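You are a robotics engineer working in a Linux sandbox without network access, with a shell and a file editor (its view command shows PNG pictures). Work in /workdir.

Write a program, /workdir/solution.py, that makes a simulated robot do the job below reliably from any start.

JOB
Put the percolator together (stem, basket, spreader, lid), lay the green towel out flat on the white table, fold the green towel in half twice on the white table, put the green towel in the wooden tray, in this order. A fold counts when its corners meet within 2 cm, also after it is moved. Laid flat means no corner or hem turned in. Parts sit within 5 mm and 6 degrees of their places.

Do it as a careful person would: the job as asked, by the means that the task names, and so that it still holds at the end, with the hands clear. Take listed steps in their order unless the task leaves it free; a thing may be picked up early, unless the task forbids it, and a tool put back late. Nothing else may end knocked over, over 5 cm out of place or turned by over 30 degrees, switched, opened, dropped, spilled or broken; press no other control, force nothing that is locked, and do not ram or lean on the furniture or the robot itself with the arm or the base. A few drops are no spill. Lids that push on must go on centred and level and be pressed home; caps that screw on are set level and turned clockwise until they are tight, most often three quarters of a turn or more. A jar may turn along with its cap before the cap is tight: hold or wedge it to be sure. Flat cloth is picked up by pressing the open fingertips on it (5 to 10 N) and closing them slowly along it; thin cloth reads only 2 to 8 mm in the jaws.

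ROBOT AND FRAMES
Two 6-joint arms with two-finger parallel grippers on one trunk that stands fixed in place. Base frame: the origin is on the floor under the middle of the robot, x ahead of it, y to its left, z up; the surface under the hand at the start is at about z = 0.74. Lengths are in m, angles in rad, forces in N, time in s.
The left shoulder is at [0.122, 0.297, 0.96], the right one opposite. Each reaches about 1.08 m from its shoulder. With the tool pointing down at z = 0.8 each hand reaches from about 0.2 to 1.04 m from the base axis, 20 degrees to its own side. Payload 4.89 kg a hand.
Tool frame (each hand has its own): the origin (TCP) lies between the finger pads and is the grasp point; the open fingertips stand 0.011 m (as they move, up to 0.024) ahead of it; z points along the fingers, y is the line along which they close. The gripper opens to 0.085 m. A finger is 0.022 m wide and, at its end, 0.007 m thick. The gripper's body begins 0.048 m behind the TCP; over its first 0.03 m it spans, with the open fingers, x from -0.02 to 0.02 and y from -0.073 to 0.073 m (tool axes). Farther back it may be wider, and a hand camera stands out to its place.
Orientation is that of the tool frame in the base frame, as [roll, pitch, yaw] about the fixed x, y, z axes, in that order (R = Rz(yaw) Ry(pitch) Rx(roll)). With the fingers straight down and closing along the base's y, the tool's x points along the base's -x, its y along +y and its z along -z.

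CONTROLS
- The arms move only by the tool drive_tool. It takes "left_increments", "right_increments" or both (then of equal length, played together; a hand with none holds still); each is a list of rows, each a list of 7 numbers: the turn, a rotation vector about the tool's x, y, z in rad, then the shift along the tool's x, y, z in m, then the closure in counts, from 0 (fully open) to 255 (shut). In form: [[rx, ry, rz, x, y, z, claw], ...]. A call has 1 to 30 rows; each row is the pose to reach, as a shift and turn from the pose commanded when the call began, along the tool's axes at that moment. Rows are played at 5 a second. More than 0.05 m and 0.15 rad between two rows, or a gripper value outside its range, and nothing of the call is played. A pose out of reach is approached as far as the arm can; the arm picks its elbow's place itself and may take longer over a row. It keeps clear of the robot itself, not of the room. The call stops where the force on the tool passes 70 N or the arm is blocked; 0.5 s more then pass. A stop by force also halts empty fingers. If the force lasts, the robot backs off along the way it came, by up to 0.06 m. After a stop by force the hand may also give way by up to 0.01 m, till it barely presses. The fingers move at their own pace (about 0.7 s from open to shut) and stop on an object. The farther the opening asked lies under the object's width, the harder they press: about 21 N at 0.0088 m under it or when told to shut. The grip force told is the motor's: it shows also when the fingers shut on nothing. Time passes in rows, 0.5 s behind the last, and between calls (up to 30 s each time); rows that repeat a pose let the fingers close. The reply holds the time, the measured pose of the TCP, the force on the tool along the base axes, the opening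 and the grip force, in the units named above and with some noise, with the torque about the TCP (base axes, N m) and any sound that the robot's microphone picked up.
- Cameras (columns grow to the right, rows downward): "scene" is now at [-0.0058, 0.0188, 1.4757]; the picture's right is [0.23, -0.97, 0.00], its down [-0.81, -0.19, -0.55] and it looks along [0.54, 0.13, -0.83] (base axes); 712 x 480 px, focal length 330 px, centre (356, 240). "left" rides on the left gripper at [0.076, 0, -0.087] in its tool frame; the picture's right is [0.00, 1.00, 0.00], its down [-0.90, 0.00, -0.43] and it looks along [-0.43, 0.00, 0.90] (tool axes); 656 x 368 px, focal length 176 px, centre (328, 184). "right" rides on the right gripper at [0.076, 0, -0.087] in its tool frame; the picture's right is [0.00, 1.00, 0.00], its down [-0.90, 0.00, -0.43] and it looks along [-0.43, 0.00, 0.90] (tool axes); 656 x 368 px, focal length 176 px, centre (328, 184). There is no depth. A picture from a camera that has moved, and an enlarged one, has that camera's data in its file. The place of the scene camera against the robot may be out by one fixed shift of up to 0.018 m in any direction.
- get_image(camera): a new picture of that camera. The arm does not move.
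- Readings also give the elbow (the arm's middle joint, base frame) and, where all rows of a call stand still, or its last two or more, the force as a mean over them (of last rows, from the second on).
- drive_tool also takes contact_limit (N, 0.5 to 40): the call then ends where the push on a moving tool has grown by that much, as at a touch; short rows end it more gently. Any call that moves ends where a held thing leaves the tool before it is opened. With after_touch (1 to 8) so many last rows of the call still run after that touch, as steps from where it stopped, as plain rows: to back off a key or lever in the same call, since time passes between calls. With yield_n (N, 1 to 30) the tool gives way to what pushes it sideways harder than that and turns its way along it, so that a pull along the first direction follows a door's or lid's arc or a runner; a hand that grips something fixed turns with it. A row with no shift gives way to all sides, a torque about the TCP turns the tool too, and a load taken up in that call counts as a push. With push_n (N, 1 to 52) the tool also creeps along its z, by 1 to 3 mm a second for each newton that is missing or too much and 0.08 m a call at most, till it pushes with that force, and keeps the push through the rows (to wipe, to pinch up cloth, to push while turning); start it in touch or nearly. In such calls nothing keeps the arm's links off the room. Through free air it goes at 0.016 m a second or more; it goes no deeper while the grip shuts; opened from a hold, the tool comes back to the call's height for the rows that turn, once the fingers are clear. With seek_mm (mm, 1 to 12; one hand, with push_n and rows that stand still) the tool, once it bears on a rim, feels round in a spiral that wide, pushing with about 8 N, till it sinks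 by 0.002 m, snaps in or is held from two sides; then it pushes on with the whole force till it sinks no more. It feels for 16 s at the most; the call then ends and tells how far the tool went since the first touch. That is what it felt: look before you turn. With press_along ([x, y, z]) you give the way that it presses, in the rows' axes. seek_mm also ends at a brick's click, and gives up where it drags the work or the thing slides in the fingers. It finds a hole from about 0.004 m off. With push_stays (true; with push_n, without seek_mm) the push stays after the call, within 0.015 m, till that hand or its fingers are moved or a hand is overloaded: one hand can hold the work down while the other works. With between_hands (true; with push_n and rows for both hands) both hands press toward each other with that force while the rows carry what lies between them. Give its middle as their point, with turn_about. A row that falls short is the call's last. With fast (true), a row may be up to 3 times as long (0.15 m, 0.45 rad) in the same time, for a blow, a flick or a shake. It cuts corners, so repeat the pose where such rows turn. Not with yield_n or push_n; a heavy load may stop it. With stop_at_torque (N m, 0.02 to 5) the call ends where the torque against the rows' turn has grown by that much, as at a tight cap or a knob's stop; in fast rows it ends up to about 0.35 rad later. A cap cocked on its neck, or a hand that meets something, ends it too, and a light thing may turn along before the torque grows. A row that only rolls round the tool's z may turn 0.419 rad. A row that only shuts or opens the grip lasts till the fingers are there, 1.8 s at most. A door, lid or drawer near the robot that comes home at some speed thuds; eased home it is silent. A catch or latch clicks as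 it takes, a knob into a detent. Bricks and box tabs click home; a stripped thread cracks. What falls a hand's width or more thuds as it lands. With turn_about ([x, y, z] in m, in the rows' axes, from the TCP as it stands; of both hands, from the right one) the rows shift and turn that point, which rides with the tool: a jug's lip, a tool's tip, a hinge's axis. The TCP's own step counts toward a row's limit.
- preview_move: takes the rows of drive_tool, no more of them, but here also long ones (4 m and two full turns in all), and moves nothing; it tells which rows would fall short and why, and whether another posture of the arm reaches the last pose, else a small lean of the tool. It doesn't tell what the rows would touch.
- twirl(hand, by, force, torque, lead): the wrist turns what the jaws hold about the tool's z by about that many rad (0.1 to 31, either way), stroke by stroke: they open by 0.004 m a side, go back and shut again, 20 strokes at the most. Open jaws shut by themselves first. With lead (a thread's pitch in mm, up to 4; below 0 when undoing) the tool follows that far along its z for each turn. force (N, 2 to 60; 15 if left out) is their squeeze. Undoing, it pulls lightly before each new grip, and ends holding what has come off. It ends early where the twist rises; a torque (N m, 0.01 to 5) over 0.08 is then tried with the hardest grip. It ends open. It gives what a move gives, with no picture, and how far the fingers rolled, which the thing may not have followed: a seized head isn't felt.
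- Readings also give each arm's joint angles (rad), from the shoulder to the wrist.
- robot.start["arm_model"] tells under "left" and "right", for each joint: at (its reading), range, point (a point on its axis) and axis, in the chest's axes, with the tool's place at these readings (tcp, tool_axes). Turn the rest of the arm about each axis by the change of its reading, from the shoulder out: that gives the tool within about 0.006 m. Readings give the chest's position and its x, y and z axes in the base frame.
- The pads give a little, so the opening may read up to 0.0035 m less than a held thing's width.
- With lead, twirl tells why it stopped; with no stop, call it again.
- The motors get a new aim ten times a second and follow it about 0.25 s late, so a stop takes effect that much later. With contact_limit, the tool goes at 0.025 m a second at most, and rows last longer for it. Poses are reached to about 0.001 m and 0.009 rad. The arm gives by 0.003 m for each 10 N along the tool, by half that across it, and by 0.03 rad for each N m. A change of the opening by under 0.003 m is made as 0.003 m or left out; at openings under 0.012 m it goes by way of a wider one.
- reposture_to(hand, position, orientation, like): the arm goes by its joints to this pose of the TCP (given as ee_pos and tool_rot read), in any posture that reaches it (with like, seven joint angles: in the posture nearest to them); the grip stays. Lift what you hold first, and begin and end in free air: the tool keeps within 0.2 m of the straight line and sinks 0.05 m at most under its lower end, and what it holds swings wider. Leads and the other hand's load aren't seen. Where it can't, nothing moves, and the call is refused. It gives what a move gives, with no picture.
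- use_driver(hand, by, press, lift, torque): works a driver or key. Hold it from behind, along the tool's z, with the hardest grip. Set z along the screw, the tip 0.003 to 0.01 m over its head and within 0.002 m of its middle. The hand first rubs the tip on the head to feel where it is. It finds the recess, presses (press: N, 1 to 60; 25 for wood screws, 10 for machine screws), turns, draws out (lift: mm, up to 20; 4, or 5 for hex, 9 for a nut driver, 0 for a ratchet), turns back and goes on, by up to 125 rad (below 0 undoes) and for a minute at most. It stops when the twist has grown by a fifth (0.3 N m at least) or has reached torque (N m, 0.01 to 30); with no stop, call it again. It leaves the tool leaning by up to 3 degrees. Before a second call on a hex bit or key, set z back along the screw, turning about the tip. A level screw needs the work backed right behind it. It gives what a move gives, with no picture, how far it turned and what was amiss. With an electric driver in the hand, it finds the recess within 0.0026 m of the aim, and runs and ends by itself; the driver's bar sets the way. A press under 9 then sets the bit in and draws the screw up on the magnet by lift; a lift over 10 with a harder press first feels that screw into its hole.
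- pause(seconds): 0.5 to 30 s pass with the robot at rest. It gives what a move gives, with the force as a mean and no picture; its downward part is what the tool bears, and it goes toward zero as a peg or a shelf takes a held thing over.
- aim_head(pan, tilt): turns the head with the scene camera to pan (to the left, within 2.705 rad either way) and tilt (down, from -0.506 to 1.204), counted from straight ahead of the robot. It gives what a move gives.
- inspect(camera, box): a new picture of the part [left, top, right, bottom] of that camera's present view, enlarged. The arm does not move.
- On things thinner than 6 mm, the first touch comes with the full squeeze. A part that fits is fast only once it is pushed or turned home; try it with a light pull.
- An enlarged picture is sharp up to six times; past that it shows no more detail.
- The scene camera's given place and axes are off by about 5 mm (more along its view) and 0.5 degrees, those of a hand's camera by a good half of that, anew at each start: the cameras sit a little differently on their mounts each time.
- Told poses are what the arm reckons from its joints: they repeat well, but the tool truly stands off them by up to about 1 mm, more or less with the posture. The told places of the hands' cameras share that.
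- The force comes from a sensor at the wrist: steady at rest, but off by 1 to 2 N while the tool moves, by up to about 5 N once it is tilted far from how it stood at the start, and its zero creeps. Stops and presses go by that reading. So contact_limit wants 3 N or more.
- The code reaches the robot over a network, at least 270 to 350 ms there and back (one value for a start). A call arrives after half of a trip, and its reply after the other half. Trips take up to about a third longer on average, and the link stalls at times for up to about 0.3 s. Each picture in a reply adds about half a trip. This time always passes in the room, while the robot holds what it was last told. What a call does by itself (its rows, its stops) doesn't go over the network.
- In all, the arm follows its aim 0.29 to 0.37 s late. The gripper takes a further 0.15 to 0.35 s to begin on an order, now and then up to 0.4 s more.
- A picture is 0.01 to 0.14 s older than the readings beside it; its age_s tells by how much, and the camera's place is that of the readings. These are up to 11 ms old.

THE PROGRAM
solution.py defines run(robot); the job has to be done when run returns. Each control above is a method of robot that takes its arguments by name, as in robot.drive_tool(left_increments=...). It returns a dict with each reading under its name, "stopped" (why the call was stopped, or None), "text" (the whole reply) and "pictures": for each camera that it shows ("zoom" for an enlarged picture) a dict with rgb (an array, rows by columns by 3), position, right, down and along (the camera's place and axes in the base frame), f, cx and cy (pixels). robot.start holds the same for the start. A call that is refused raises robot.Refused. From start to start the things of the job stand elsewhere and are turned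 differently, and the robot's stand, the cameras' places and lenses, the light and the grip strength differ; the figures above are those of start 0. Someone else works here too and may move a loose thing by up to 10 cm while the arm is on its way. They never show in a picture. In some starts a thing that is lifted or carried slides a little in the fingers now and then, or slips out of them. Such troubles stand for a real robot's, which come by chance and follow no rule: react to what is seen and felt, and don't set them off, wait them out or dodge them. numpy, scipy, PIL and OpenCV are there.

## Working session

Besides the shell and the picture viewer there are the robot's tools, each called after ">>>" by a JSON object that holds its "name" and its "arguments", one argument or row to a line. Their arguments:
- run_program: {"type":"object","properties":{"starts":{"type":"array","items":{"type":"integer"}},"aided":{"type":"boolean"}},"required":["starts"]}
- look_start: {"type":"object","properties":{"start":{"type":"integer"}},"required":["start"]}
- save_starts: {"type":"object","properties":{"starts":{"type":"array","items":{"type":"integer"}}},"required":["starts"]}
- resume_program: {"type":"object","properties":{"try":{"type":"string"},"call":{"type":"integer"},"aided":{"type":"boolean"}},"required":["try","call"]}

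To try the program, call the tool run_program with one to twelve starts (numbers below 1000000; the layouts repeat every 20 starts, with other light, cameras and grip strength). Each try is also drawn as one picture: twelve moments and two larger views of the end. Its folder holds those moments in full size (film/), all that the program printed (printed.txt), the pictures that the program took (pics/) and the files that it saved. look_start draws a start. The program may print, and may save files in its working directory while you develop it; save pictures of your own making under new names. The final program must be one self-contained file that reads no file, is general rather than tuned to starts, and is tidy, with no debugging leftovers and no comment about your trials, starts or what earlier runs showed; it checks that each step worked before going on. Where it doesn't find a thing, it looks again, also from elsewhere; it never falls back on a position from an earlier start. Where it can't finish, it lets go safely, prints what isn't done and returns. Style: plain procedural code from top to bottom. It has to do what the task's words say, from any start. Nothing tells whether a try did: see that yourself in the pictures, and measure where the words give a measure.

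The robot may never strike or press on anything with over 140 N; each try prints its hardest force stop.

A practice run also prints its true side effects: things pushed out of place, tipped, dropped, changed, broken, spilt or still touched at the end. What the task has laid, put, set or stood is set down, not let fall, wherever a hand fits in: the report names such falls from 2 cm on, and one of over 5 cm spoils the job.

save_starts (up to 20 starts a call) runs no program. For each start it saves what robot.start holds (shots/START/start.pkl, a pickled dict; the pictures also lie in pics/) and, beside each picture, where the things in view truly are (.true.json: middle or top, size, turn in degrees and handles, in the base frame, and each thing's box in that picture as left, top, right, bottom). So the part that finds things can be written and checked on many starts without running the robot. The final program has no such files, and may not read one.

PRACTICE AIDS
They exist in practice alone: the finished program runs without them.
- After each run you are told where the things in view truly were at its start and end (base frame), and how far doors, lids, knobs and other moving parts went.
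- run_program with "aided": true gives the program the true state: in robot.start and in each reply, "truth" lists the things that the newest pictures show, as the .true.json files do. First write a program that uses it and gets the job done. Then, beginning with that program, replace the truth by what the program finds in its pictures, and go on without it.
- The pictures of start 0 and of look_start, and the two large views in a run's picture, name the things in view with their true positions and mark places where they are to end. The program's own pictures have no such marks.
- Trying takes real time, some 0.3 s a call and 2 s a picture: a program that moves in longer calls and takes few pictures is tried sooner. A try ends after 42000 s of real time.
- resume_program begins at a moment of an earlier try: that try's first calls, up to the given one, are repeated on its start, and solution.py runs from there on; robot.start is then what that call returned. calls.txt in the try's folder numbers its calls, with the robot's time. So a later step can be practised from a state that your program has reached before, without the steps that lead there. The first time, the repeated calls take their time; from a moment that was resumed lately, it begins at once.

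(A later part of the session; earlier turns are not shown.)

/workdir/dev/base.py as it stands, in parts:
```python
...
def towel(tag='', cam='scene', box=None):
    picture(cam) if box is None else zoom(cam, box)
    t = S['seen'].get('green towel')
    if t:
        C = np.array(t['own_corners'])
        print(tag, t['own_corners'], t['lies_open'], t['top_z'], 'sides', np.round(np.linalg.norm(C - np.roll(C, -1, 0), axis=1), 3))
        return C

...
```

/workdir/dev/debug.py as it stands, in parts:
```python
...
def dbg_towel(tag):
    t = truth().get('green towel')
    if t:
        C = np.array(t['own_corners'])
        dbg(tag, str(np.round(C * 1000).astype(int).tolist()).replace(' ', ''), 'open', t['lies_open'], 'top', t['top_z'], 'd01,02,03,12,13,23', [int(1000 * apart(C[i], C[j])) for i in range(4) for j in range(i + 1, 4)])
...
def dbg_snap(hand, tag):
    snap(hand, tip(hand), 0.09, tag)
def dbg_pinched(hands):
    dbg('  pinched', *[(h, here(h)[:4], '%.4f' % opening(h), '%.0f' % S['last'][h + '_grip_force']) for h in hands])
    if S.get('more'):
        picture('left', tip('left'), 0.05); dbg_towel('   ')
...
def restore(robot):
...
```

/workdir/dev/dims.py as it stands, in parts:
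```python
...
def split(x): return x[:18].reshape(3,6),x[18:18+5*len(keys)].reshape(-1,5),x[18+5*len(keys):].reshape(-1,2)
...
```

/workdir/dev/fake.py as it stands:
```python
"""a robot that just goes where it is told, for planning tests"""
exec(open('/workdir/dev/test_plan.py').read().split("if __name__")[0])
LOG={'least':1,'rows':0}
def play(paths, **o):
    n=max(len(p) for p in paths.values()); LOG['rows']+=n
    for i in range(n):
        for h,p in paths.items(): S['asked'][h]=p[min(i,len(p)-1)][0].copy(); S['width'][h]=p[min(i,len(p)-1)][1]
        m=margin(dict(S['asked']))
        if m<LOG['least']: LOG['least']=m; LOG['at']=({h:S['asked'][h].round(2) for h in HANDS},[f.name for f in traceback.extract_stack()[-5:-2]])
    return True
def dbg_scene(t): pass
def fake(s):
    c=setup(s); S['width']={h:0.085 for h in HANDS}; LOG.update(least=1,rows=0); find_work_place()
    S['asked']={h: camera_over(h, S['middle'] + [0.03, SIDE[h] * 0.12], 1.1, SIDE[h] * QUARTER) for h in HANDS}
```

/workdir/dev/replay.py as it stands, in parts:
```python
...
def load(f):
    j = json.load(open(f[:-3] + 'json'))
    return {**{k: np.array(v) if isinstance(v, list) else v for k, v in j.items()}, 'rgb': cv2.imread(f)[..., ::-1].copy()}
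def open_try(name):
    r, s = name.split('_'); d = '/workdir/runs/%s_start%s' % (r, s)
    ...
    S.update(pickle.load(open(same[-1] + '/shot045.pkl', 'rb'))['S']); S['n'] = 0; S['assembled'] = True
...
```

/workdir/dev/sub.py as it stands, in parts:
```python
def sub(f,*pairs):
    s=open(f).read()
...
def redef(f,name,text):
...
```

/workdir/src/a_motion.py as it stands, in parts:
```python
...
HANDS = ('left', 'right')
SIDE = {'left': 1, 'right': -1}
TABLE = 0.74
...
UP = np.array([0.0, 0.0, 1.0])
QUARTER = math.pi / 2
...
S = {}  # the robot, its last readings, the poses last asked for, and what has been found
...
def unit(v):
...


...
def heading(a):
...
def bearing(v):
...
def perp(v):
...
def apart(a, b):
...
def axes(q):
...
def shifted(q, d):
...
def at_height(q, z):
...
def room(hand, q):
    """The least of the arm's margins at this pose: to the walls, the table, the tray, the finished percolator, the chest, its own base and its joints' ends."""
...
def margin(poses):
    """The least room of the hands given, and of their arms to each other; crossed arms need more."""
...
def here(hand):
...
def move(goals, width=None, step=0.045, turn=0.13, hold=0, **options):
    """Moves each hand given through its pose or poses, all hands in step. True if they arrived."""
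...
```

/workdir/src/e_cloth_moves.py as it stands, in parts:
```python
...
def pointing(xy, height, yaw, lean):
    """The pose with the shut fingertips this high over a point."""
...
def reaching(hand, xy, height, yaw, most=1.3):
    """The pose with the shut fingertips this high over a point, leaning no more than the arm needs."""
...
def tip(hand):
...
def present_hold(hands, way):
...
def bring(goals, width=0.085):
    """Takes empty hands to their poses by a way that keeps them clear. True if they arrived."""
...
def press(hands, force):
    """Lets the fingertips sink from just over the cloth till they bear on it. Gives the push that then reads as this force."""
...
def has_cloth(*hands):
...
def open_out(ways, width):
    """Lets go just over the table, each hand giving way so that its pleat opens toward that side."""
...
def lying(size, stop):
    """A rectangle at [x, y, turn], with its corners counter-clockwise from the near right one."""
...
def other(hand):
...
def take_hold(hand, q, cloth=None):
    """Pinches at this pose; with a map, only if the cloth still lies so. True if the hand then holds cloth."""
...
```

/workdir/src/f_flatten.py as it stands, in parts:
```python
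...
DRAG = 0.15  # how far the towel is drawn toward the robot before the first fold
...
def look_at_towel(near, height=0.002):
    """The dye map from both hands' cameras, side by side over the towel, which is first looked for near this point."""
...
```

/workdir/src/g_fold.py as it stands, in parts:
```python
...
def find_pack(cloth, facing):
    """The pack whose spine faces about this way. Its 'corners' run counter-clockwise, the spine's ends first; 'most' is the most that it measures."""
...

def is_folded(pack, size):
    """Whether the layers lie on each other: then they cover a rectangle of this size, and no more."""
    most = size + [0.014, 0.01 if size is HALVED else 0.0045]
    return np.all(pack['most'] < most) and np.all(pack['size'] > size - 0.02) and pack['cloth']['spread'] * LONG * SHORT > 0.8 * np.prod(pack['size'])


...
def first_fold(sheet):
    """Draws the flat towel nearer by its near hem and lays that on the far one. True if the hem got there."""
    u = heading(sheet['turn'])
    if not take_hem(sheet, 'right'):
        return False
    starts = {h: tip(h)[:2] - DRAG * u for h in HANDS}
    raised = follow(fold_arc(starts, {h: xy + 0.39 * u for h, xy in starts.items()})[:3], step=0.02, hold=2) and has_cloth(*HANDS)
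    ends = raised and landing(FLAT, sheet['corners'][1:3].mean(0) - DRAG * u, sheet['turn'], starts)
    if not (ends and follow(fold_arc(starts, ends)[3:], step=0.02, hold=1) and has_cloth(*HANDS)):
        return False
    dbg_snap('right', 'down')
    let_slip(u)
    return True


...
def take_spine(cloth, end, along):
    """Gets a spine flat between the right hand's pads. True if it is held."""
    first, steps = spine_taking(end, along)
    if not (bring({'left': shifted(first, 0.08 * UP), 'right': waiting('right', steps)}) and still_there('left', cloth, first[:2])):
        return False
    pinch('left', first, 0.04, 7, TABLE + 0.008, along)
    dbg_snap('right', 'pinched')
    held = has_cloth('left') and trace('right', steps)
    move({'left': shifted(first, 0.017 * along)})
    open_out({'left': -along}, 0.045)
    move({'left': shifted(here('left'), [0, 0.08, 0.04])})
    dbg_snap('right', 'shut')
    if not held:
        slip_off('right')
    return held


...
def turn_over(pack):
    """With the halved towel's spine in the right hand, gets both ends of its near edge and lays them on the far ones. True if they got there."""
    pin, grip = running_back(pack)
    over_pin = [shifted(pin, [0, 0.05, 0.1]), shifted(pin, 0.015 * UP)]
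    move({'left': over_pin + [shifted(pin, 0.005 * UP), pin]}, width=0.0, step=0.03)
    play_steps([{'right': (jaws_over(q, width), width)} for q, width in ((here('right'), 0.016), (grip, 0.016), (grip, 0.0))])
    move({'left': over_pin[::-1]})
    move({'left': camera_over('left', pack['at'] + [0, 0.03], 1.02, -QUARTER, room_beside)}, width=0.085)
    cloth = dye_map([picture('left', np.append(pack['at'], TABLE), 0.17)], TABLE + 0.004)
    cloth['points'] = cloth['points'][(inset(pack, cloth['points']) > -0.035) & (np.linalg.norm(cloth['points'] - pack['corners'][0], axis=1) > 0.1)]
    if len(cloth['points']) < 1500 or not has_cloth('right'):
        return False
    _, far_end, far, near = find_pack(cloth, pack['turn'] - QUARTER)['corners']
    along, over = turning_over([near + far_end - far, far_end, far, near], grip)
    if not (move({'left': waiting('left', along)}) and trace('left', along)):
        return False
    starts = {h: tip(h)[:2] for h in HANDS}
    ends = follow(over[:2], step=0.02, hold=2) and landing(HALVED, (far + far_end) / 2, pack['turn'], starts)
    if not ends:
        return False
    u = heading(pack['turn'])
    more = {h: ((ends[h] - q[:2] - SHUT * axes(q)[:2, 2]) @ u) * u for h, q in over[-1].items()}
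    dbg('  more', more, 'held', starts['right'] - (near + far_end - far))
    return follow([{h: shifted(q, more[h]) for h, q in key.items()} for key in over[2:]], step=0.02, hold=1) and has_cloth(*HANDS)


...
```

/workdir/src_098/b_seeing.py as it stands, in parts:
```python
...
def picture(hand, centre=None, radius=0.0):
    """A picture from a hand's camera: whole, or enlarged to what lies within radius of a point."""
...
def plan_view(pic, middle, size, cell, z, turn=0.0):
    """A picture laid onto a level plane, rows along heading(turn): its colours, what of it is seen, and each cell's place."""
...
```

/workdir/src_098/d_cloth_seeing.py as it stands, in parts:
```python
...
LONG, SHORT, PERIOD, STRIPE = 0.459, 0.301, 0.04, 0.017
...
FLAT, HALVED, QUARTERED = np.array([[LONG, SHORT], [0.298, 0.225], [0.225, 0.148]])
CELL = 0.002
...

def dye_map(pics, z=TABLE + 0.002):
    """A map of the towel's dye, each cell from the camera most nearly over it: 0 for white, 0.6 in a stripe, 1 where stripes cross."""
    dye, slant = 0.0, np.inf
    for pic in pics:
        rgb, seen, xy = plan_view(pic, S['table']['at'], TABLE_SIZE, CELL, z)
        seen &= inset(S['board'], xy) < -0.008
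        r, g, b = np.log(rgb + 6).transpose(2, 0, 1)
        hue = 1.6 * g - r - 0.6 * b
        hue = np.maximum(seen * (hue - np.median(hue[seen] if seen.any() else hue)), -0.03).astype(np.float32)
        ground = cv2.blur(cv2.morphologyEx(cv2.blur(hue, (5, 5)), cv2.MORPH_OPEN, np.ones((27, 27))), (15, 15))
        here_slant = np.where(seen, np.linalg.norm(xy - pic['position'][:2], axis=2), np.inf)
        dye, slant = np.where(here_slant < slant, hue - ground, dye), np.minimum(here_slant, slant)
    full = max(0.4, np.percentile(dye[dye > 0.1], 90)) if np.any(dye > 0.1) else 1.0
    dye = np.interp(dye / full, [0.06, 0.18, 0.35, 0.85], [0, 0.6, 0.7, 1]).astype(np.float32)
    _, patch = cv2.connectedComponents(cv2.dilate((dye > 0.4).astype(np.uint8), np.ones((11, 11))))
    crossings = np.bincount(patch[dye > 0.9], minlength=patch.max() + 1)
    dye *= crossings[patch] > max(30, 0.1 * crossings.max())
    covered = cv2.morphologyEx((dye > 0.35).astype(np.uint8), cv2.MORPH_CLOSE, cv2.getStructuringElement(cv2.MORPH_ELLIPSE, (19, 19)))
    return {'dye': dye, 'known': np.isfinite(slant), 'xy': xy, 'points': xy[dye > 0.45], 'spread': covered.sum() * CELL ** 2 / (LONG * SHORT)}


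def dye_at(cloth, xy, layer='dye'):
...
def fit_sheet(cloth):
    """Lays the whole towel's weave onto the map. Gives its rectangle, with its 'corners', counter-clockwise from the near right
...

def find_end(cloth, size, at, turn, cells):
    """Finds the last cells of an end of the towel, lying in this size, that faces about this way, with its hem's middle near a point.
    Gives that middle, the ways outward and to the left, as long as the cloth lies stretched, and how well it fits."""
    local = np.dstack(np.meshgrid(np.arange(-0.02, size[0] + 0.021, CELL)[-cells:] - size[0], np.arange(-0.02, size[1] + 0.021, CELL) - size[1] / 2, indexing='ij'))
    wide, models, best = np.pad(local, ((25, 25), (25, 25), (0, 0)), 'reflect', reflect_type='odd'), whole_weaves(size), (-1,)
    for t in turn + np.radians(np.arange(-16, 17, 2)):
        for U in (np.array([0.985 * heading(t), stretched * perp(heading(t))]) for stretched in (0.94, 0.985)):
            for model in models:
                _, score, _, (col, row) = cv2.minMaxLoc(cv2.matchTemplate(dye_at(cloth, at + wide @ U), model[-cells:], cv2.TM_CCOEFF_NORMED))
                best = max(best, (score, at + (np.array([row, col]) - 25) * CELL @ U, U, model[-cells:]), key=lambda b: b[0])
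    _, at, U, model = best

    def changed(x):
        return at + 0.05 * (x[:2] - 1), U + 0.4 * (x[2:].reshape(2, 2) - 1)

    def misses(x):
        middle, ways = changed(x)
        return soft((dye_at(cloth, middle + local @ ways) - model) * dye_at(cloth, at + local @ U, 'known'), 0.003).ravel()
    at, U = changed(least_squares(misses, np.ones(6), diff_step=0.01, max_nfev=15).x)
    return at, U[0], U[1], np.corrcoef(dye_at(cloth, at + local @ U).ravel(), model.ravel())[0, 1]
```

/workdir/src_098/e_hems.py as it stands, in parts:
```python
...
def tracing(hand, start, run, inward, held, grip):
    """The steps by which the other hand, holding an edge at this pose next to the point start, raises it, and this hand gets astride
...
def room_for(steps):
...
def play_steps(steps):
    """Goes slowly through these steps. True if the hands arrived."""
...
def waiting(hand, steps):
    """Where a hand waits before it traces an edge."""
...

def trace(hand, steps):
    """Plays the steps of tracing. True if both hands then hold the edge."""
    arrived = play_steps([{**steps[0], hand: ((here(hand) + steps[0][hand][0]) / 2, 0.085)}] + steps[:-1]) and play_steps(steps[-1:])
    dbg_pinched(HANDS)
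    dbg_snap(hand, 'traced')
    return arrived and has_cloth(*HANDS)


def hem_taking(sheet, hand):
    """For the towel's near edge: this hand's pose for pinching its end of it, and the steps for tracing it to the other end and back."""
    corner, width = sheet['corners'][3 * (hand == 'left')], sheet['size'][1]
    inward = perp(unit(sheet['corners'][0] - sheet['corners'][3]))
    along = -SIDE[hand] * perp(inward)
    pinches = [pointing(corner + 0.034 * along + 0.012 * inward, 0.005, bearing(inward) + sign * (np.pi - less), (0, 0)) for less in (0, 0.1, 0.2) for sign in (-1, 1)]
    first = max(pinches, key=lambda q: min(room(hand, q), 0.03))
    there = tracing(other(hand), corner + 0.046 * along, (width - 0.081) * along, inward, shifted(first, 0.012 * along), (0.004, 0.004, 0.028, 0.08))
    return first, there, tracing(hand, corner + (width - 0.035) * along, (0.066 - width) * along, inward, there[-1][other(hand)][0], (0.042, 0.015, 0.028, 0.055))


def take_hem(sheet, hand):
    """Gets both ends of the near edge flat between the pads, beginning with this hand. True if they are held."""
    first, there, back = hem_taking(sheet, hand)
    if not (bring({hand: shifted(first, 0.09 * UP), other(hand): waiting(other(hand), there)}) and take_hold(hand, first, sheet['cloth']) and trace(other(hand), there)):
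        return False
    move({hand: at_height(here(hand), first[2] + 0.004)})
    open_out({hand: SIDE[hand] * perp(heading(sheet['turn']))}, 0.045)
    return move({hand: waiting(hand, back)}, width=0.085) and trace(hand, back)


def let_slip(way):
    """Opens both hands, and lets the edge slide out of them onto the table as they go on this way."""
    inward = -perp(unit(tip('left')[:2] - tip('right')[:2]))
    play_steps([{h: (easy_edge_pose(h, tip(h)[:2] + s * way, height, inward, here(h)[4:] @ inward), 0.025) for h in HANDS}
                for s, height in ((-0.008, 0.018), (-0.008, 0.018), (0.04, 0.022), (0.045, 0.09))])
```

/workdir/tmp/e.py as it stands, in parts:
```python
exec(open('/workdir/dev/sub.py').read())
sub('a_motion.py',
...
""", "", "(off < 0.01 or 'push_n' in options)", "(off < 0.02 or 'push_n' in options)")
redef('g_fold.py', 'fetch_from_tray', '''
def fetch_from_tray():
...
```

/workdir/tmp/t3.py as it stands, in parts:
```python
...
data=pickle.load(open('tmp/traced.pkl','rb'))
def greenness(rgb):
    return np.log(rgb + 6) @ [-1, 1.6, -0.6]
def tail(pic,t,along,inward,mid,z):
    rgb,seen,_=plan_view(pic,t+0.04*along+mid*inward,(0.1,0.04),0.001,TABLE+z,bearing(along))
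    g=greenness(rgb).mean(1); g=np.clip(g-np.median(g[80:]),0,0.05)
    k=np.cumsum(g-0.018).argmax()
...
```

View /workdir/tmp/a.png

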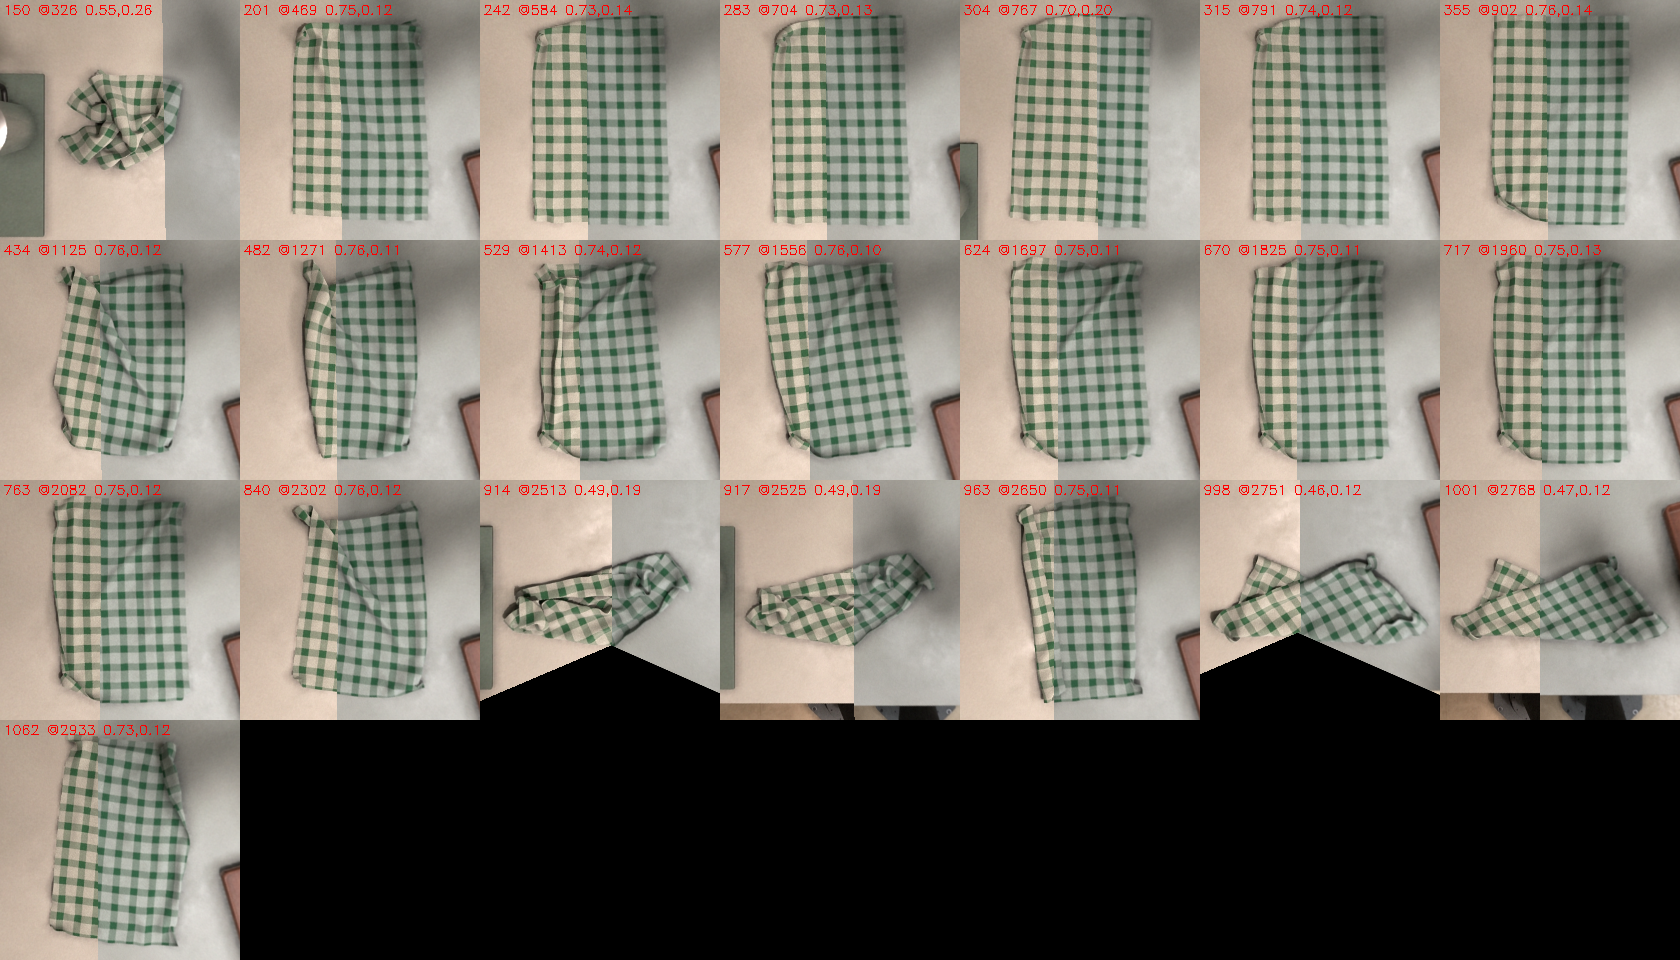

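```bash
cd /workdir && grep -n inspect runs/103_start200/calls.txt | sed -n 1,200p | awk '$1+0>140 && $1+0<330' | cut -c1-90; python3 - <<'EOF'
import sys; sys.argv=['x']
exec(open('/workdir/dev/replay.py').read().split("if __name__")[0])
P,T=open_try('103_200'); ims=[]
for k,at in ((201,(0.96,0.24)),(242,(0.92,0.25)),(283,(0.92,0.25)),(304,(0.89,0.28)),(315,(0.93,0.25)),(355,(0.585,0.265)),(624,(0.57,0.225)),(763,(0.575,0.23))):
    p=load(P[k]); im=plan_view(p,np.array(at),(0.16,0.16),0.0004,TABLE+0.004)[0][::-1,::-1]; ims.append(np.clip(im*200/np.percentile(im,90),0,255).astype(np.uint8))
cv2.imwrite('/workdir/tmp/a.png',np.vstack([np.hstack(ims[:4]),np.hstack(ims[4:])])[...,::-1])
EOF
```

```text
150:150 326.4 s inspect
166:166 369.7 s inspect
167:167 370.2 s inspect
172:172 382.4 s inspect
203:203 473.8 s inspect
204:204 474.3 s inspect
209:209 487.3 s inspect
240:240 576.7 s inspect
241:241 577.2 s inspect
259:259 650.1 s inspect
260:260 650.6 s inspect
270:270 672.7 s inspect
271:271 673.2 s inspect
276:276 686.0 s inspect
307:307 772.7 s inspect
308:308 773.2 s inspect
321:321 815.5 s inspect
```

View /workdir/tmp/a.png

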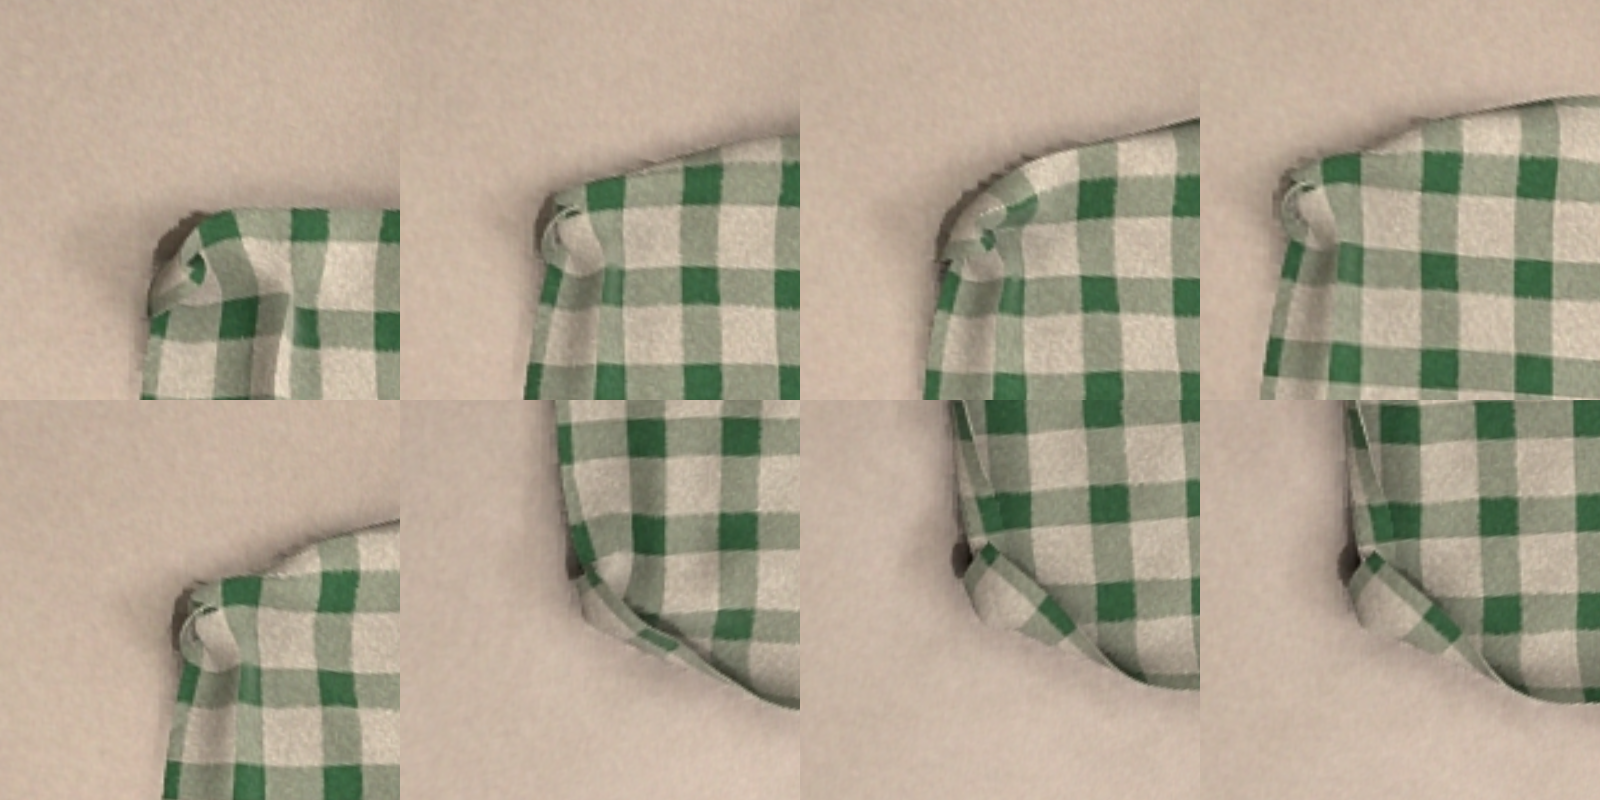

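```bash
cd /workdir && cp -r src src_103 && cat dev/sub.py && cd src && python3 - <<'EOF'
exec(open('/workdir/dev/sub.py').read())
sub('d_cloth_seeing.py', '''def dye_map(pics''', '''def greenness(rgb):
    return np.log(rgb + 6) @ [-1, 1.6, -0.6]


def dye_map(pics''',
'''        r, g, b = np.log(rgb + 6).transpose(2, 0, 1)
        hue = 1.6 * g - r - 0.6 * b
''', '''        hue = greenness(rgb)
''',
'''def find_end(cloth''', '''def first_stripes(box, i):
    """How far the stripes on top lie from a corner of the towel's outline, along its longer side and along its shorter one."""
    ways = np.array([unit(box['corners'][i ^ k] - box['corners'][i]) for k in (1, 3)])
    patch = np.mgrid[0.02:0.099:CELL, 0.01:0.049:CELL].T
    waves = [(dye_at(box['cloth'], box['corners'][i] + patch @ w) * np.exp(2j * np.pi * patch[..., 0] / PERIOD)).mean() for w in (ways, ways[::-1])]
    return np.angle(waves) / (2 * np.pi) * PERIOD


def find_end(cloth''')
redef('e_hems.py', 'trace', '''def trace(hand, steps):
    """Plays the steps of tracing, but for the shutting. True if the hands arrived."""
    return play_steps([{**steps[0], hand: ((here(hand) + steps[0][hand][0]) / 2, 0.085)}] + steps[:-1])


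def shut_on_edge(steps):
    """Ends the steps of tracing. True if both hands then hold the edge."""
    arrived = play_steps(steps[-1:])
    dbg_pinched(HANDS)
    dbg_snap(next(iter(steps[0])), 'traced')
    return arrived and has_cloth(*HANDS)


def cloth_beyond(hand):
    """How far the cloth reaches beyond a hand that traces its edge."""
    along, _, inward = axes(here(hand))[:2].T
    middle = tip(hand)[:2] + 0.06 * along + 0.035 * inward
    green = greenness(plan_view(picture(hand, tip(hand), 0.09), middle, (0.12, PERIOD), 0.001, TABLE + 0.005, bearing(along))[0]).mean(1)
    return 0.001 * np.cumsum(np.clip(green - np.median(green[100:]), 0, 0.05) - 0.018).argmax()
''')
redef('e_hems.py', 'hem_taking', '''def hem_taking(sheet, hand, dragged=0.0):
    """For the towel's near edge: this hand's pose for pinching its end of it, and the steps for tracing it to the other end and back,
    if the pinch has dragged it this far along."""
    corner, width = sheet['corners'][3 * (hand == 'left')], sheet['size'][1]
    inward = perp(unit(sheet['corners'][0] - sheet['corners'][3]))
    along, end = -SIDE[hand] * perp(inward), width - 0.035 - dragged
    pinches = [pointing(corner + 0.034 * along + 0.012 * inward, 0.005, bearing(inward) + sign * (np.pi - less), (0, 0)) for less in (0, 0.1, 0.2) for sign in (-1, 1)]
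    first = max(pinches, key=lambda q: min(room(hand, q), 0.03))
    there = tracing(other(hand), corner + 0.046 * along, (end - 0.046) * along, inward, shifted(first, 0.012 * along), (0.004, 0.004, 0.028, 0.08))
    return first, there, tracing(hand, corner + end * along, (0.066 - width) * along, inward, there[-1][other(hand)][0], (0.042, 0.015, 0.028, 0.055))
''')
redef('e_hems.py', 'take_hem', '''def take_hem(sheet, hand):
    """Gets both ends of the near edge flat between the pads, beginning with this hand. True if they are held."""
    first, there, _ = hem_taking(sheet, hand, 0.02)
    if not (bring({hand: shifted(first, 0.09 * UP), other(hand): waiting(other(hand), there)}) and take_hold(hand, first, sheet['cloth']) and trace(other(hand), there)):
        return False
    beyond = cloth_beyond(other(hand))
    dbg('  beyond', beyond)
    _, there, back = hem_taking(sheet, hand, np.clip(0.053 - beyond, 0, 0.02))
    if not (play_steps(there[-2:-1]) and shut_on_edge(there)):
        return False
    move({hand: at_height(here(hand), first[2] + 0.004)})
    open_out({hand: SIDE[hand] * perp(heading(sheet['turn']))}, 0.045)
    return move({hand: waiting(hand, back)}, width=0.085) and trace(hand, back) and shut_on_edge(back)
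''')
sub('g_fold.py', "held = has_cloth('left') and trace('right', steps)", "held = has_cloth('left') and trace('right', steps) and shut_on_edge(steps)",
"and trace('left', along)):", "and trace('left', along) and shut_on_edge(along)):",
'''    starts = {h: tip(h)[:2] - DRAG * u for h in HANDS}
''', '''    aside = (present_hold(HANDS, 0)['middle'] - sheet['at']) @ perp(u)
    starts = {h: tip(h)[:2] - DRAG * u - aside * perp(u) for h in HANDS}
''',
'''    u = heading(sheet['turn'])
    if not take_hem(sheet, 'right'):''', '''    u, S['stripes'] = heading(sheet['turn']), [first_stripes(sheet, i) for i in range(4)]
    if not take_hem(sheet, 'right'):''')
redef('g_fold.py', 'is_folded', '''def top_falls_short(pack, size):
    """How far the top layer's corners lie inside the pack's, by where its stripes lay on the flat towel."""
    flat = {2: S['stripes'][0][::-1], 3: S['stripes'][3][::-1]} if size is HALVED else {3: S['stripes'][2]}
    steps = [(first_stripes(pack, i) - stripes + 0.012) % PERIOD - 0.012 for i, stripes in flat.items()]
    dbg('  steps', *steps)
    return np.linalg.norm(np.maximum(steps, 0), axis=1).max()


def is_folded(pack, size):
    """Whether the layers lie on each other: then they cover a rectangle of this size and no more, and the top one reaches its corners."""
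    most = size + [0.014, 0.01 if size is HALVED else 0.0045]
    fits = np.all(pack['most'] < most) and np.all(pack['size'] > size - 0.02) and pack['cloth']['spread'] * LONG * SHORT > 0.8 * np.prod(pack['size'])
    return fits and top_falls_short(pack, size) < 0.0145
''')
EOF
cd .. && cat > tmp/t6.py <<'EOF'
import sys,glob,re,pickle
src = ''.join(open(f).read() for f in sorted(glob.glob('/workdir/src/[a-z]_*.py')))
exec(src)
def dbg_pack(*a): pass
dbg_sheet=dbg_pack
def dbg(*a): S['said']=a
def cl(d,ks,z):
    sh=[pickle.load(open(d+'/shot%03d.pkl'%k,'rb')) for k in ks]; S.update(sh[-1]['S'])
    return dye_map([s['pic'] for s in sh],TABLE+z),np.array(sh[-1]['truth']['green towel']['own_corners'])
for r in sys.argv[1:]:
  for d in sorted(glob.glob('/workdir/runs/%s_*'%r)):
    L=open(d+'/log.txt').read().splitlines(); order=None; out=''
    for i,l in enumerate(L):
        m=re.search(r'LOOK \d+ #(\d+)',l)
        if m: look=int(m[1])
        if ' FLAT ' in l:
            cloth,C=cl(d,(look-1,look),0.002); sheet=fit_sheet(cloth); order=cdist(sheet['corners'],C[:,:2]).argmin(1)
            S['stripes']=[first_stripes(sheet,k) for k in range(4)]; out+='\n'+d[-12:]
        m=re.search(r'pack #(\d+) \[ ?(\d+)\. +(\d+)\. +(\d+)\. +(\d+)\.',l)
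        if m and order is not None and re.search('TURN OVER|FOLDED|AWAY',L[i+2]) or m and '  tray ' in L[i-1]:
            n=int(m[1]); tray='  tray ' in L[i-1]; size=HALVED if int(m[2])>260 else QUARTERED
            cloth,C=cl(d,(n,) if tray else (n-1,n),0.012 if tray else 0.008 if size is QUARTERED else 0.004); C=C[order]
            mid,sides,ang=cv2.minAreaRect(cloth['points'].astype(np.float32)); f=math.radians(ang)+QUARTER*(sides[0]>sides[1])
            pack=min((find_pack(cloth,f+k*np.pi) for k in (0,1)),key=lambda p:apart(p['corners'][2:].mean(0),C[:,:2].mean(0)))
            gap=max(apart(a,b) for a in C for b in C) if size is QUARTERED else max(apart(C[0],C[1]),apart(C[2],C[3]))
            out+='  %s %4.1f (%2d)'%('T' if tray else 'H' if size is HALVED else 'Q',1000*top_falls_short(pack,size),1000*gap)
    print(out[1:])
EOF
python3 tmp/t6.py 097 098 099
```

```text
def sub(f,*pairs):
    s=open(f).read()
    for a,b in zip(pairs[::2],pairs[1::2]):
        assert a in s,(f,a)
        s=s.replace(a,b)
    open(f,'w').write(s)
def redef(f,name,text):
    import re
    s=open(f).read(); a=s.index('def %s('%name); m=re.search(r'\n\n\n',s[a:]); b=a+m.end() if m else len(s)
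    open(f,'w').write(s[:a]+((text.strip('\n')+('\n\n\n' if m else '\n')) if text else '')+s[b:])
097_start140  H  6.9 ( 7)  H  8.4 ( 7)  Q  6.2 ( 6)
097_start141  H  4.2 ( 6)  H  5.6 ( 6)  Q  5.8 ( 9)  T  8.5 ( 9)
097_start143  H  2.7 ( 5)  H  3.3 ( 5)  Q  5.8 (12)
097_start145  H  6.0 ( 6)  H  5.6 ( 4)  Q  5.6 (11)  T  8.0 ( 8)

097_start148  H  3.4 (19)  H  2.6 (18)
097_start149  H  1.4 ( 5)  H  1.9 ( 3)  Q  3.9 ( 6)  T  7.7 ( 7)
097_start150  H  6.0 (12)  H  6.8 (11)  Q  6.5 (18)  T 12.5 (15)
097_start153  H  4.8 (22)  H  4.6 (21)  Q  4.5 (26)
097_start154  H  2.2 ( 8)  H  2.8 ( 8)  Q  2.9 (18)  T  7.4 (16)
097_start158  H  5.9 ( 8)  H  5.5 ( 8)  Q  5.7 (16)  T  5.9 (14)
097_start159  H  7.1 (26)  H  9.1 (25)  Q  8.5 (19)  T  9.6 (19)
098_start160  H  3.4 ( 4)  H  4.2 ( 5)
098_start162  H  7.2 ( 9)  H  8.0 ( 8)  Q  7.7 ( 8)  T 10.0 ( 8)
098_start163  H  2.2 ( 8)  H  2.0 ( 8)  Q  3.4 (12)  T  7.9 (13)
098_start164  H  4.8 ( 6)  H  6.1 ( 6)  Q  4.9 ( 9)  T  7.2 ( 9)
098_start166  H  7.1 ( 6)  H  7.9 ( 6)  Q  3.9 ( 8)  T  5.5 ( 7)
098_start167  H  4.7 ( 4)  H  4.6 ( 4)  Q  3.8 ( 6)  T  6.2 ( 7)
098_start168  H  4.0 ( 7)  H  3.8 ( 6)  H  4.4 ( 7)  H  4.4 ( 7)  H  3.8 ( 7)  Q  3.8 ( 8)
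098_start168  H  4.1 ( 5)  H  4.1 ( 5)  Q  5.5 (15)
098_start168  H  3.0 ( 8)  H  3.4 ( 9)  Q  0.0 ( 8)
098_start169  H  9.4 (15)  H  9.8 (17)  Q  6.5 (11)  T  9.3 (13)
098_start171  H  1.7 (10)  H  3.1 (10)  Q  6.5 (13)  T  7.9 (11)
098_start172  H  7.0 ( 7)  H  5.6 ( 7)  Q  6.0 (16)  T 20.9 (29)
098_start173  H  3.7 ( 8)  H  5.7 ( 8)  Q 13.4 (17)  T 15.2 (17)
098_start176  H  2.8 ( 5)  H  1.2 ( 5)  Q  4.2 (10)  T  6.5 ( 8)
099_start180  H 11.2 (15)  H 10.9 (15)  Q  9.4 ( 7)  T 10.4 ( 7)
099_start181  H  5.0 ( 5)  H  4.2 ( 5)  Q  4.8 ( 7)  T  6.4 ( 5)
099_start185  H  1.7 ( 4)  H  1.8 ( 4)  Q  3.8 ( 9)  T  5.5 (10)
099_start188  H  3.5 ( 5)  H  5.6 ( 5)  Q  9.1 (14)  T 21.5 (28)
099_start190  H  6.7 ( 7)  H  5.5 ( 6)  Q  3.6 (11)  T  5.8 ( 7)
099_start192  H  5.1 ( 9)  H  5.4 ( 9)  Q  4.1 (13)  T  6.3 ( 9)
099_start193  H  2.5 (11)  H  2.3 (11)  Q  5.4 (20)  T  9.7 (21)
099_start194  H  5.0 (16)  H  6.1 (17)  Q  2.3 (13)  T  9.8 (16)
099_start195  H  2.4 (11)  H  1.7 (11)  Q  7.6 (15)  T 11.8 (14)
099_start197  H  9.9 ( 5)  H 10.7 ( 5)  Q  9.1 (13)  T 12.2 (15)
099_start198  H  6.2 (13)  H  7.5 (14)  Q  6.9 (18)  T  8.1 (17)
099_start199  H  6.3 ( 9)  H  6.4 ( 9)  Q  6.1 (16)  T  7.2 (14)
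```

```bash
cd /workdir/src && python3 - <<'EOF'
exec(open('/workdir/dev/sub.py').read())
redef('g_fold.py', 'top_falls_short', '''def top_falls_short(pack):
    """How far the quartered towel's top corner lies inside the others, by where its stripes lay on the flat towel."""
    step = (first_stripes(pack, 3) - S['stripes'] + 0.01) % PERIOD - 0.01
    dbg('  step', step)
    return np.linalg.norm(np.maximum(step, 0))
''')
sub('g_fold.py', "[first_stripes(sheet, i) for i in range(4)]", "first_stripes(sheet, 2)",
"return fits and top_falls_short(pack, size) < 0.0145", "return fits and (size is HALVED or top_falls_short(pack) < 0.016)",
", and the top one reaches its corners.", ", and the top one falls no way short.")
EOF
cd .. && cat > tmp/t7.py <<'EOF'
import sys
exec(open('/workdir/dev/replay.py').read().split("if __name__")[0])
def dbg(*a): pass
for s in sys.argv[2:]:
    P,T=open_try(sys.argv[1]+'_'+s); ks=sorted(P); out=[]
    tr=load(P[ks[-1]]); cloth=dye_map([tr],TABLE+0.012); packs=[find_pack(cloth,-QUARTER)]
    for k in ks[::-1]:
        if k+1 in P:
            cloth=dye_map([load(P[k]),load(P[k+1])],TABLE+(0.008 if len(packs)<2 else 0.002))
            if len(packs)<2: packs.append(find_pack(cloth,-QUARTER))
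            if cloth['spread']>0.88:
                S['stripes']=first_stripes(fit_sheet(cloth),2); break
    print(s,[round(1000*top_falls_short(p),1) for p in packs[::-1]])
EOF
python3 tmp/t7.py 103 201 202 203 204 205 206 207 208 209 211 216
```

```text
201 [2.3, 7.8]
202 [3.6, 8.4]
203 [5.4, 6.6]
204 [8.1, 9.1]
205 [8.4, 11.7]
206 [1.8, 4.8]
207 [6.4, 9.7]
208 [0.3, 5.6]
209 [3.9, 7.9]
211 [8.1, 13.2]
216 [11.7, 14.0]
```

```bash
cd /workdir && sed -i 's/top_falls_short(pack) < 0.016/top_falls_short(pack) < 0.0125/' src/g_fold.py && cat dev/r9.py | head -30; ls -d runs/09[5-9]_start*0 && cat > dev/r10x.py <<'EOF'

_normal = run
def rub(corners, i, out, start, end, force):
    """pin and rub"""
    a, b = corners[i] + start, corners[i] + end
    options = []
    for h in HANDS:
        for yaw in (-QUARTER, 0, QUARTER):
            keys = [reaching(h, p, 0.004, yaw, 0.53) for p in (a, b)]
            for d in (0.09, 0.13, 0.17):
                for yaw2 in (-QUARTER, 0, QUARTER):
                    pin = reaching(other(h), a - d * out, 0.004, yaw2, 0.53)
                    path = [{h: q, other(h): pin} for q in keys]
                    options.append((min(0.02, *(margin(k) for k in path)) - 0.01 * d, path))
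    m, keys = max(options, key=lambda o: o[0])
    dbg('rub', m, keys[0])
    if not bring({h: at_height(q, TABLE + 0.08) for h, q in keys[0].items()}, 0.0):
        return
    move({h: shifted(q, 0.005 * UP) for h, q in keys[0].items()}, step=0.02)
    press(HANDS, force)
    pinning = min(HANDS, key=lambda h: apart(keys[0][h], keys[1][h]))
    move({pinning: shifted(here(pinning), -0.004 * UP)}, hold=2)
    dbg('pinned', S['last']['left_force'], S['last']['right_force'])
    hand = other(pinning)
    for t in (0.33, 0.67, 1):
        move({hand: at_height(keys[0][hand] + t * (keys[1][hand] - keys[0][hand]), here(hand)[2])}, step=0.008, push_n=force)
        dbg('rubbed', S['last']['left_force'], S['last']['right_force'], here(hand)[2])
        dbg_snap(hand, 'rub')
    move({h: shifted(here(h), 0.06 * UP) for h in HANDS})

def state():
    cloth = look_at_towel(S['spot']); sheet = fit_sheet(cloth); dbg_towel('STATE #%d' % S['n'])
    return sheet, sheet['flaws'][:, 0].argmax()

def run(robot):
    if robot.start.get('clock', 1) < 0.5:
        return _normal(robot)
    restore(robot)
    for k in range(3):
        sheet, i = state()
        if sheet['flaws'][i, 0] < 1:
            return
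        c = sheet['corners']; hems = unit(c[i] - c[i ^ 3]), unit(c[i] - c[i ^ 1])
        out = [unit(hems[0] + hems[1]), unit(hems[0] + 0.2 * hems[1]), unit(hems[1] + 0.2 * hems[0])][k]
        knot = -0.028 * hems[0] - 0.035 * hems[1]
        rub(c, i, out, knot - 0.04 * out, knot + 0.055 * out, 5)
    state()
EOF
cat src/z_run.py dev/r10x.py > dev/r10.py; sed -i 's/^LIMIT = .*/LIMIT = 4300/' dev/debug.py; python3 dev/build.py dev dev/r10.py runs/099_start180/shot045.pkl; cat tmp/t1.py | head -30
```

```text
def run(robot):
    restore(robot)
    along = -heading(-0.0452)
    first, steps = spine_taking(np.array([0.6923, 0.0846]), along)
    n = np.sign(along[0]) * perp(along)
    #VAR
    trace('right', steps)
    move({'left': shifted(first, 0.017 * along)})
    open_out({'left': -along}, 0.045)
    move({'left': shifted(here('left'), [0, 0.08, 0.04])})
    dbg_snap('right', 'shut')
    carry_to_tray(S['tray']['at'] - 0.19 * heading(-1.396), -1.396)
    dbg_snap('right', 'end')
runs/097_start140
runs/097_start150
runs/098_start160
runs/099_start180
runs/099_start190
2173 lines
unused: []
exec(open('/workdir/dev/fake.py').read())
import time
msgs=[]; dbg=lambda *a: msgs.append(a); dbg_snap=dbg_pinched=lambda *a:None
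for s in range(20):
    t0=time.time(); fake(s); t0=time.time()-t0; ts=turning_spot()
    pack=lying(QUARTERED,np.array([*(ts[:2]+0.075*heading(ts[2])),ts[2]-QUARTER])); msgs.clear()
    half=lying(HALVED,np.array([*(S['spot']+[0.115-DRAG,0]),-QUARTER]))
    sm=[]
    for P,i,l in ((half,2,2),(half,3,2),(pack,3,4)):
        smooth(P['corners'],i,l); sm.append([h for h in HANDS if apart(tip(h)[:2],P['corners'][i])<0.03])
    inward = wrap(2 * S['tray']['turn']) / 2 - QUARTER
    entry = S['tray']['at'] - 0.19 * heading(inward)
    way = max(inward + np.arange(-0.6, 0.61, 0.1), key=lambda w: min(0.03, room_to_carry(entry - 0.164 * heading(w), w)) - 0.02 * abs(w - inward))
    spot, turn = entry - 0.164 * heading(way), wrap(way + QUARTER - pack['turn'])
    o=[]; sweep=min(room_round(lying(QUARTERED,st)['corners'])+0.01 for st in between(np.array([[*pack['at'], pack['turn']], [*spot, pack['turn'] + turn]])))
    for k in range(3):
        stops = between(np.array([[*pack['at'], pack['turn']], [*spot, pack['turn'] + turn]]))
        swivel(pack,spot,turn); m=msgs[-1]; o.append((list(m[1])[0],int(m[2]),m[3]))
        if m[2]==m[3]: break
        pack=lying(QUARTERED,stops[m[2]-1]); turn=wrap(way + QUARTER - pack['turn'])
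    print(s,'%.1fs'%t0,(S['spot']-[0,S['middle'][1]]).round(3),round(1000*room_at_hem(lying(FLAT,np.append(S['spot'],0)))),sm,o,'turn %.2f sweep %.3f'%(turn,sweep),round(LOG['least'],3))
```

```bash
cd /workdir && cat > tmp/t8.py <<'EOF'
exec(open('/workdir/dev/fake.py').read())
dbg=dbg_snap=dbg_pinched=lambda *a:None
for s in range(20):
    fake(s); sheet=lying(FLAT,np.append(S['spot'],0)); o=[]
    for hand in HANDS:
        for d in (0,0.02):
            _,there,back=hem_taking(sheet,hand,d)
            o.append((round(1000*room_for(there+back)),round(1000*min(margin({h:q for h,(q,_) in st.items()}) for st in there+back))))
    print(s,o)
EOF
python3 tmp/t8.py
```

```text
0 [(44, -8), (43, -8), (44, -8), (44, -8)]
1 [(48, -8), (47, -8), (48, -8), (47, -8)]
2 [(45, -8), (44, -8), (45, -8), (46, -8)]
3 [(36, -8), (36, -8), (43, -8), (43, -8)]
4 [(47, -8), (47, -8), (41, -8), (41, -8)]
5 [(45, -8), (44, -8), (45, -8), (46, -8)]
6 [(43, -8), (43, -8), (43, -8), (41, -8)]
7 [(45, -8), (44, -8), (45, -8), (46, -8)]
8 [(35, -8), (35, -8), (43, -8), (43, -8)]
9 [(47, -8), (46, -8), (43, -8), (43, -8)]
10 [(42, -8), (42, -8), (45, -8), (45, -8)]
11 [(48, -8), (47, -8), (48, -8), (47, -8)]
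12 [(47, -8), (47, -8), (48, -8), (43, -8)]
13 [(44, -8), (44, -8), (45, -8), (46, -8)]
14 [(45, -8), (46, -8), (45, -8), (45, -8)]
15 [(45, -8), (45, -8), (45, -8), (46, -8)]
16 [(45, -8), (44, -8), (45, -8), (46, -8)]
17 [(45, -8), (44, -8), (45, -8), (46, -8)]
18 [(47, -8), (47, -8), (45, -8), (45, -8)]
19 [(47, -8), (47, -8), (45, -8), (45, -8)]
```

>>> {"name": "resume_program", "arguments": {
  "try": "103_start200",
  "call": 308,
  "aided": true
}}

```text
start 200: the program ran to its end; ended at 868 s after 53 calls; force stops 0; side effects: none; picture: runs/104_start200/film.png
truly, at the start (base frame, m): pump stem middle [0.611, 0.65, 0.811], turned 152.0 degrees; coffee basket middle [0.445, 0.648, 0.769], turned 88.0 degrees; spreader disc middle [0.333, 0.6, 0.757], turned -102.0 degrees; percolator lid middle [0.339, 0.403, 0.765], turned -118.0 degrees; green towel middle [0.541, 0.255, 0.757], its own corners [[0.518, 0.381, 0.741], [0.453, 0.284, 0.741], [0.621, 0.194, 0.741], [0.587, 0.373, 0.741]], 31% lying open; white table top [0.675, 0.145, 0.74], turned -90.0 degrees; linen tray top [0.554, -0.25, 0.745], turned -73.0 degrees; percolator pot middle [0.546, 0.485, 0.814], turned -90.0 degrees; draining board middle [0.475, 0.545, 0.744], turned -90.0 degrees; wooden tray middle [0.554, -0.25, 0.754], turned -73.0 degrees
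truly, at the end (base frame, m): percolator lid middle [0.535, 0.486, 0.89], turned -117.0 degrees; green towel middle [0.736, 0.168, 0.742], its own corners [[0.548, 0.336, 0.755], [0.957, 0.307, 0.741], [0.959, 0.016, 0.741], [0.505, 0.047, 0.741]], 94% lying open; white table top [0.675, 0.145, 0.74], turned -90.0 degrees; linen tray top [0.554, -0.25, 0.745], turned -73.0 degrees; percolator pot middle [0.546, 0.485, 0.814], turned -90.0 degrees
```

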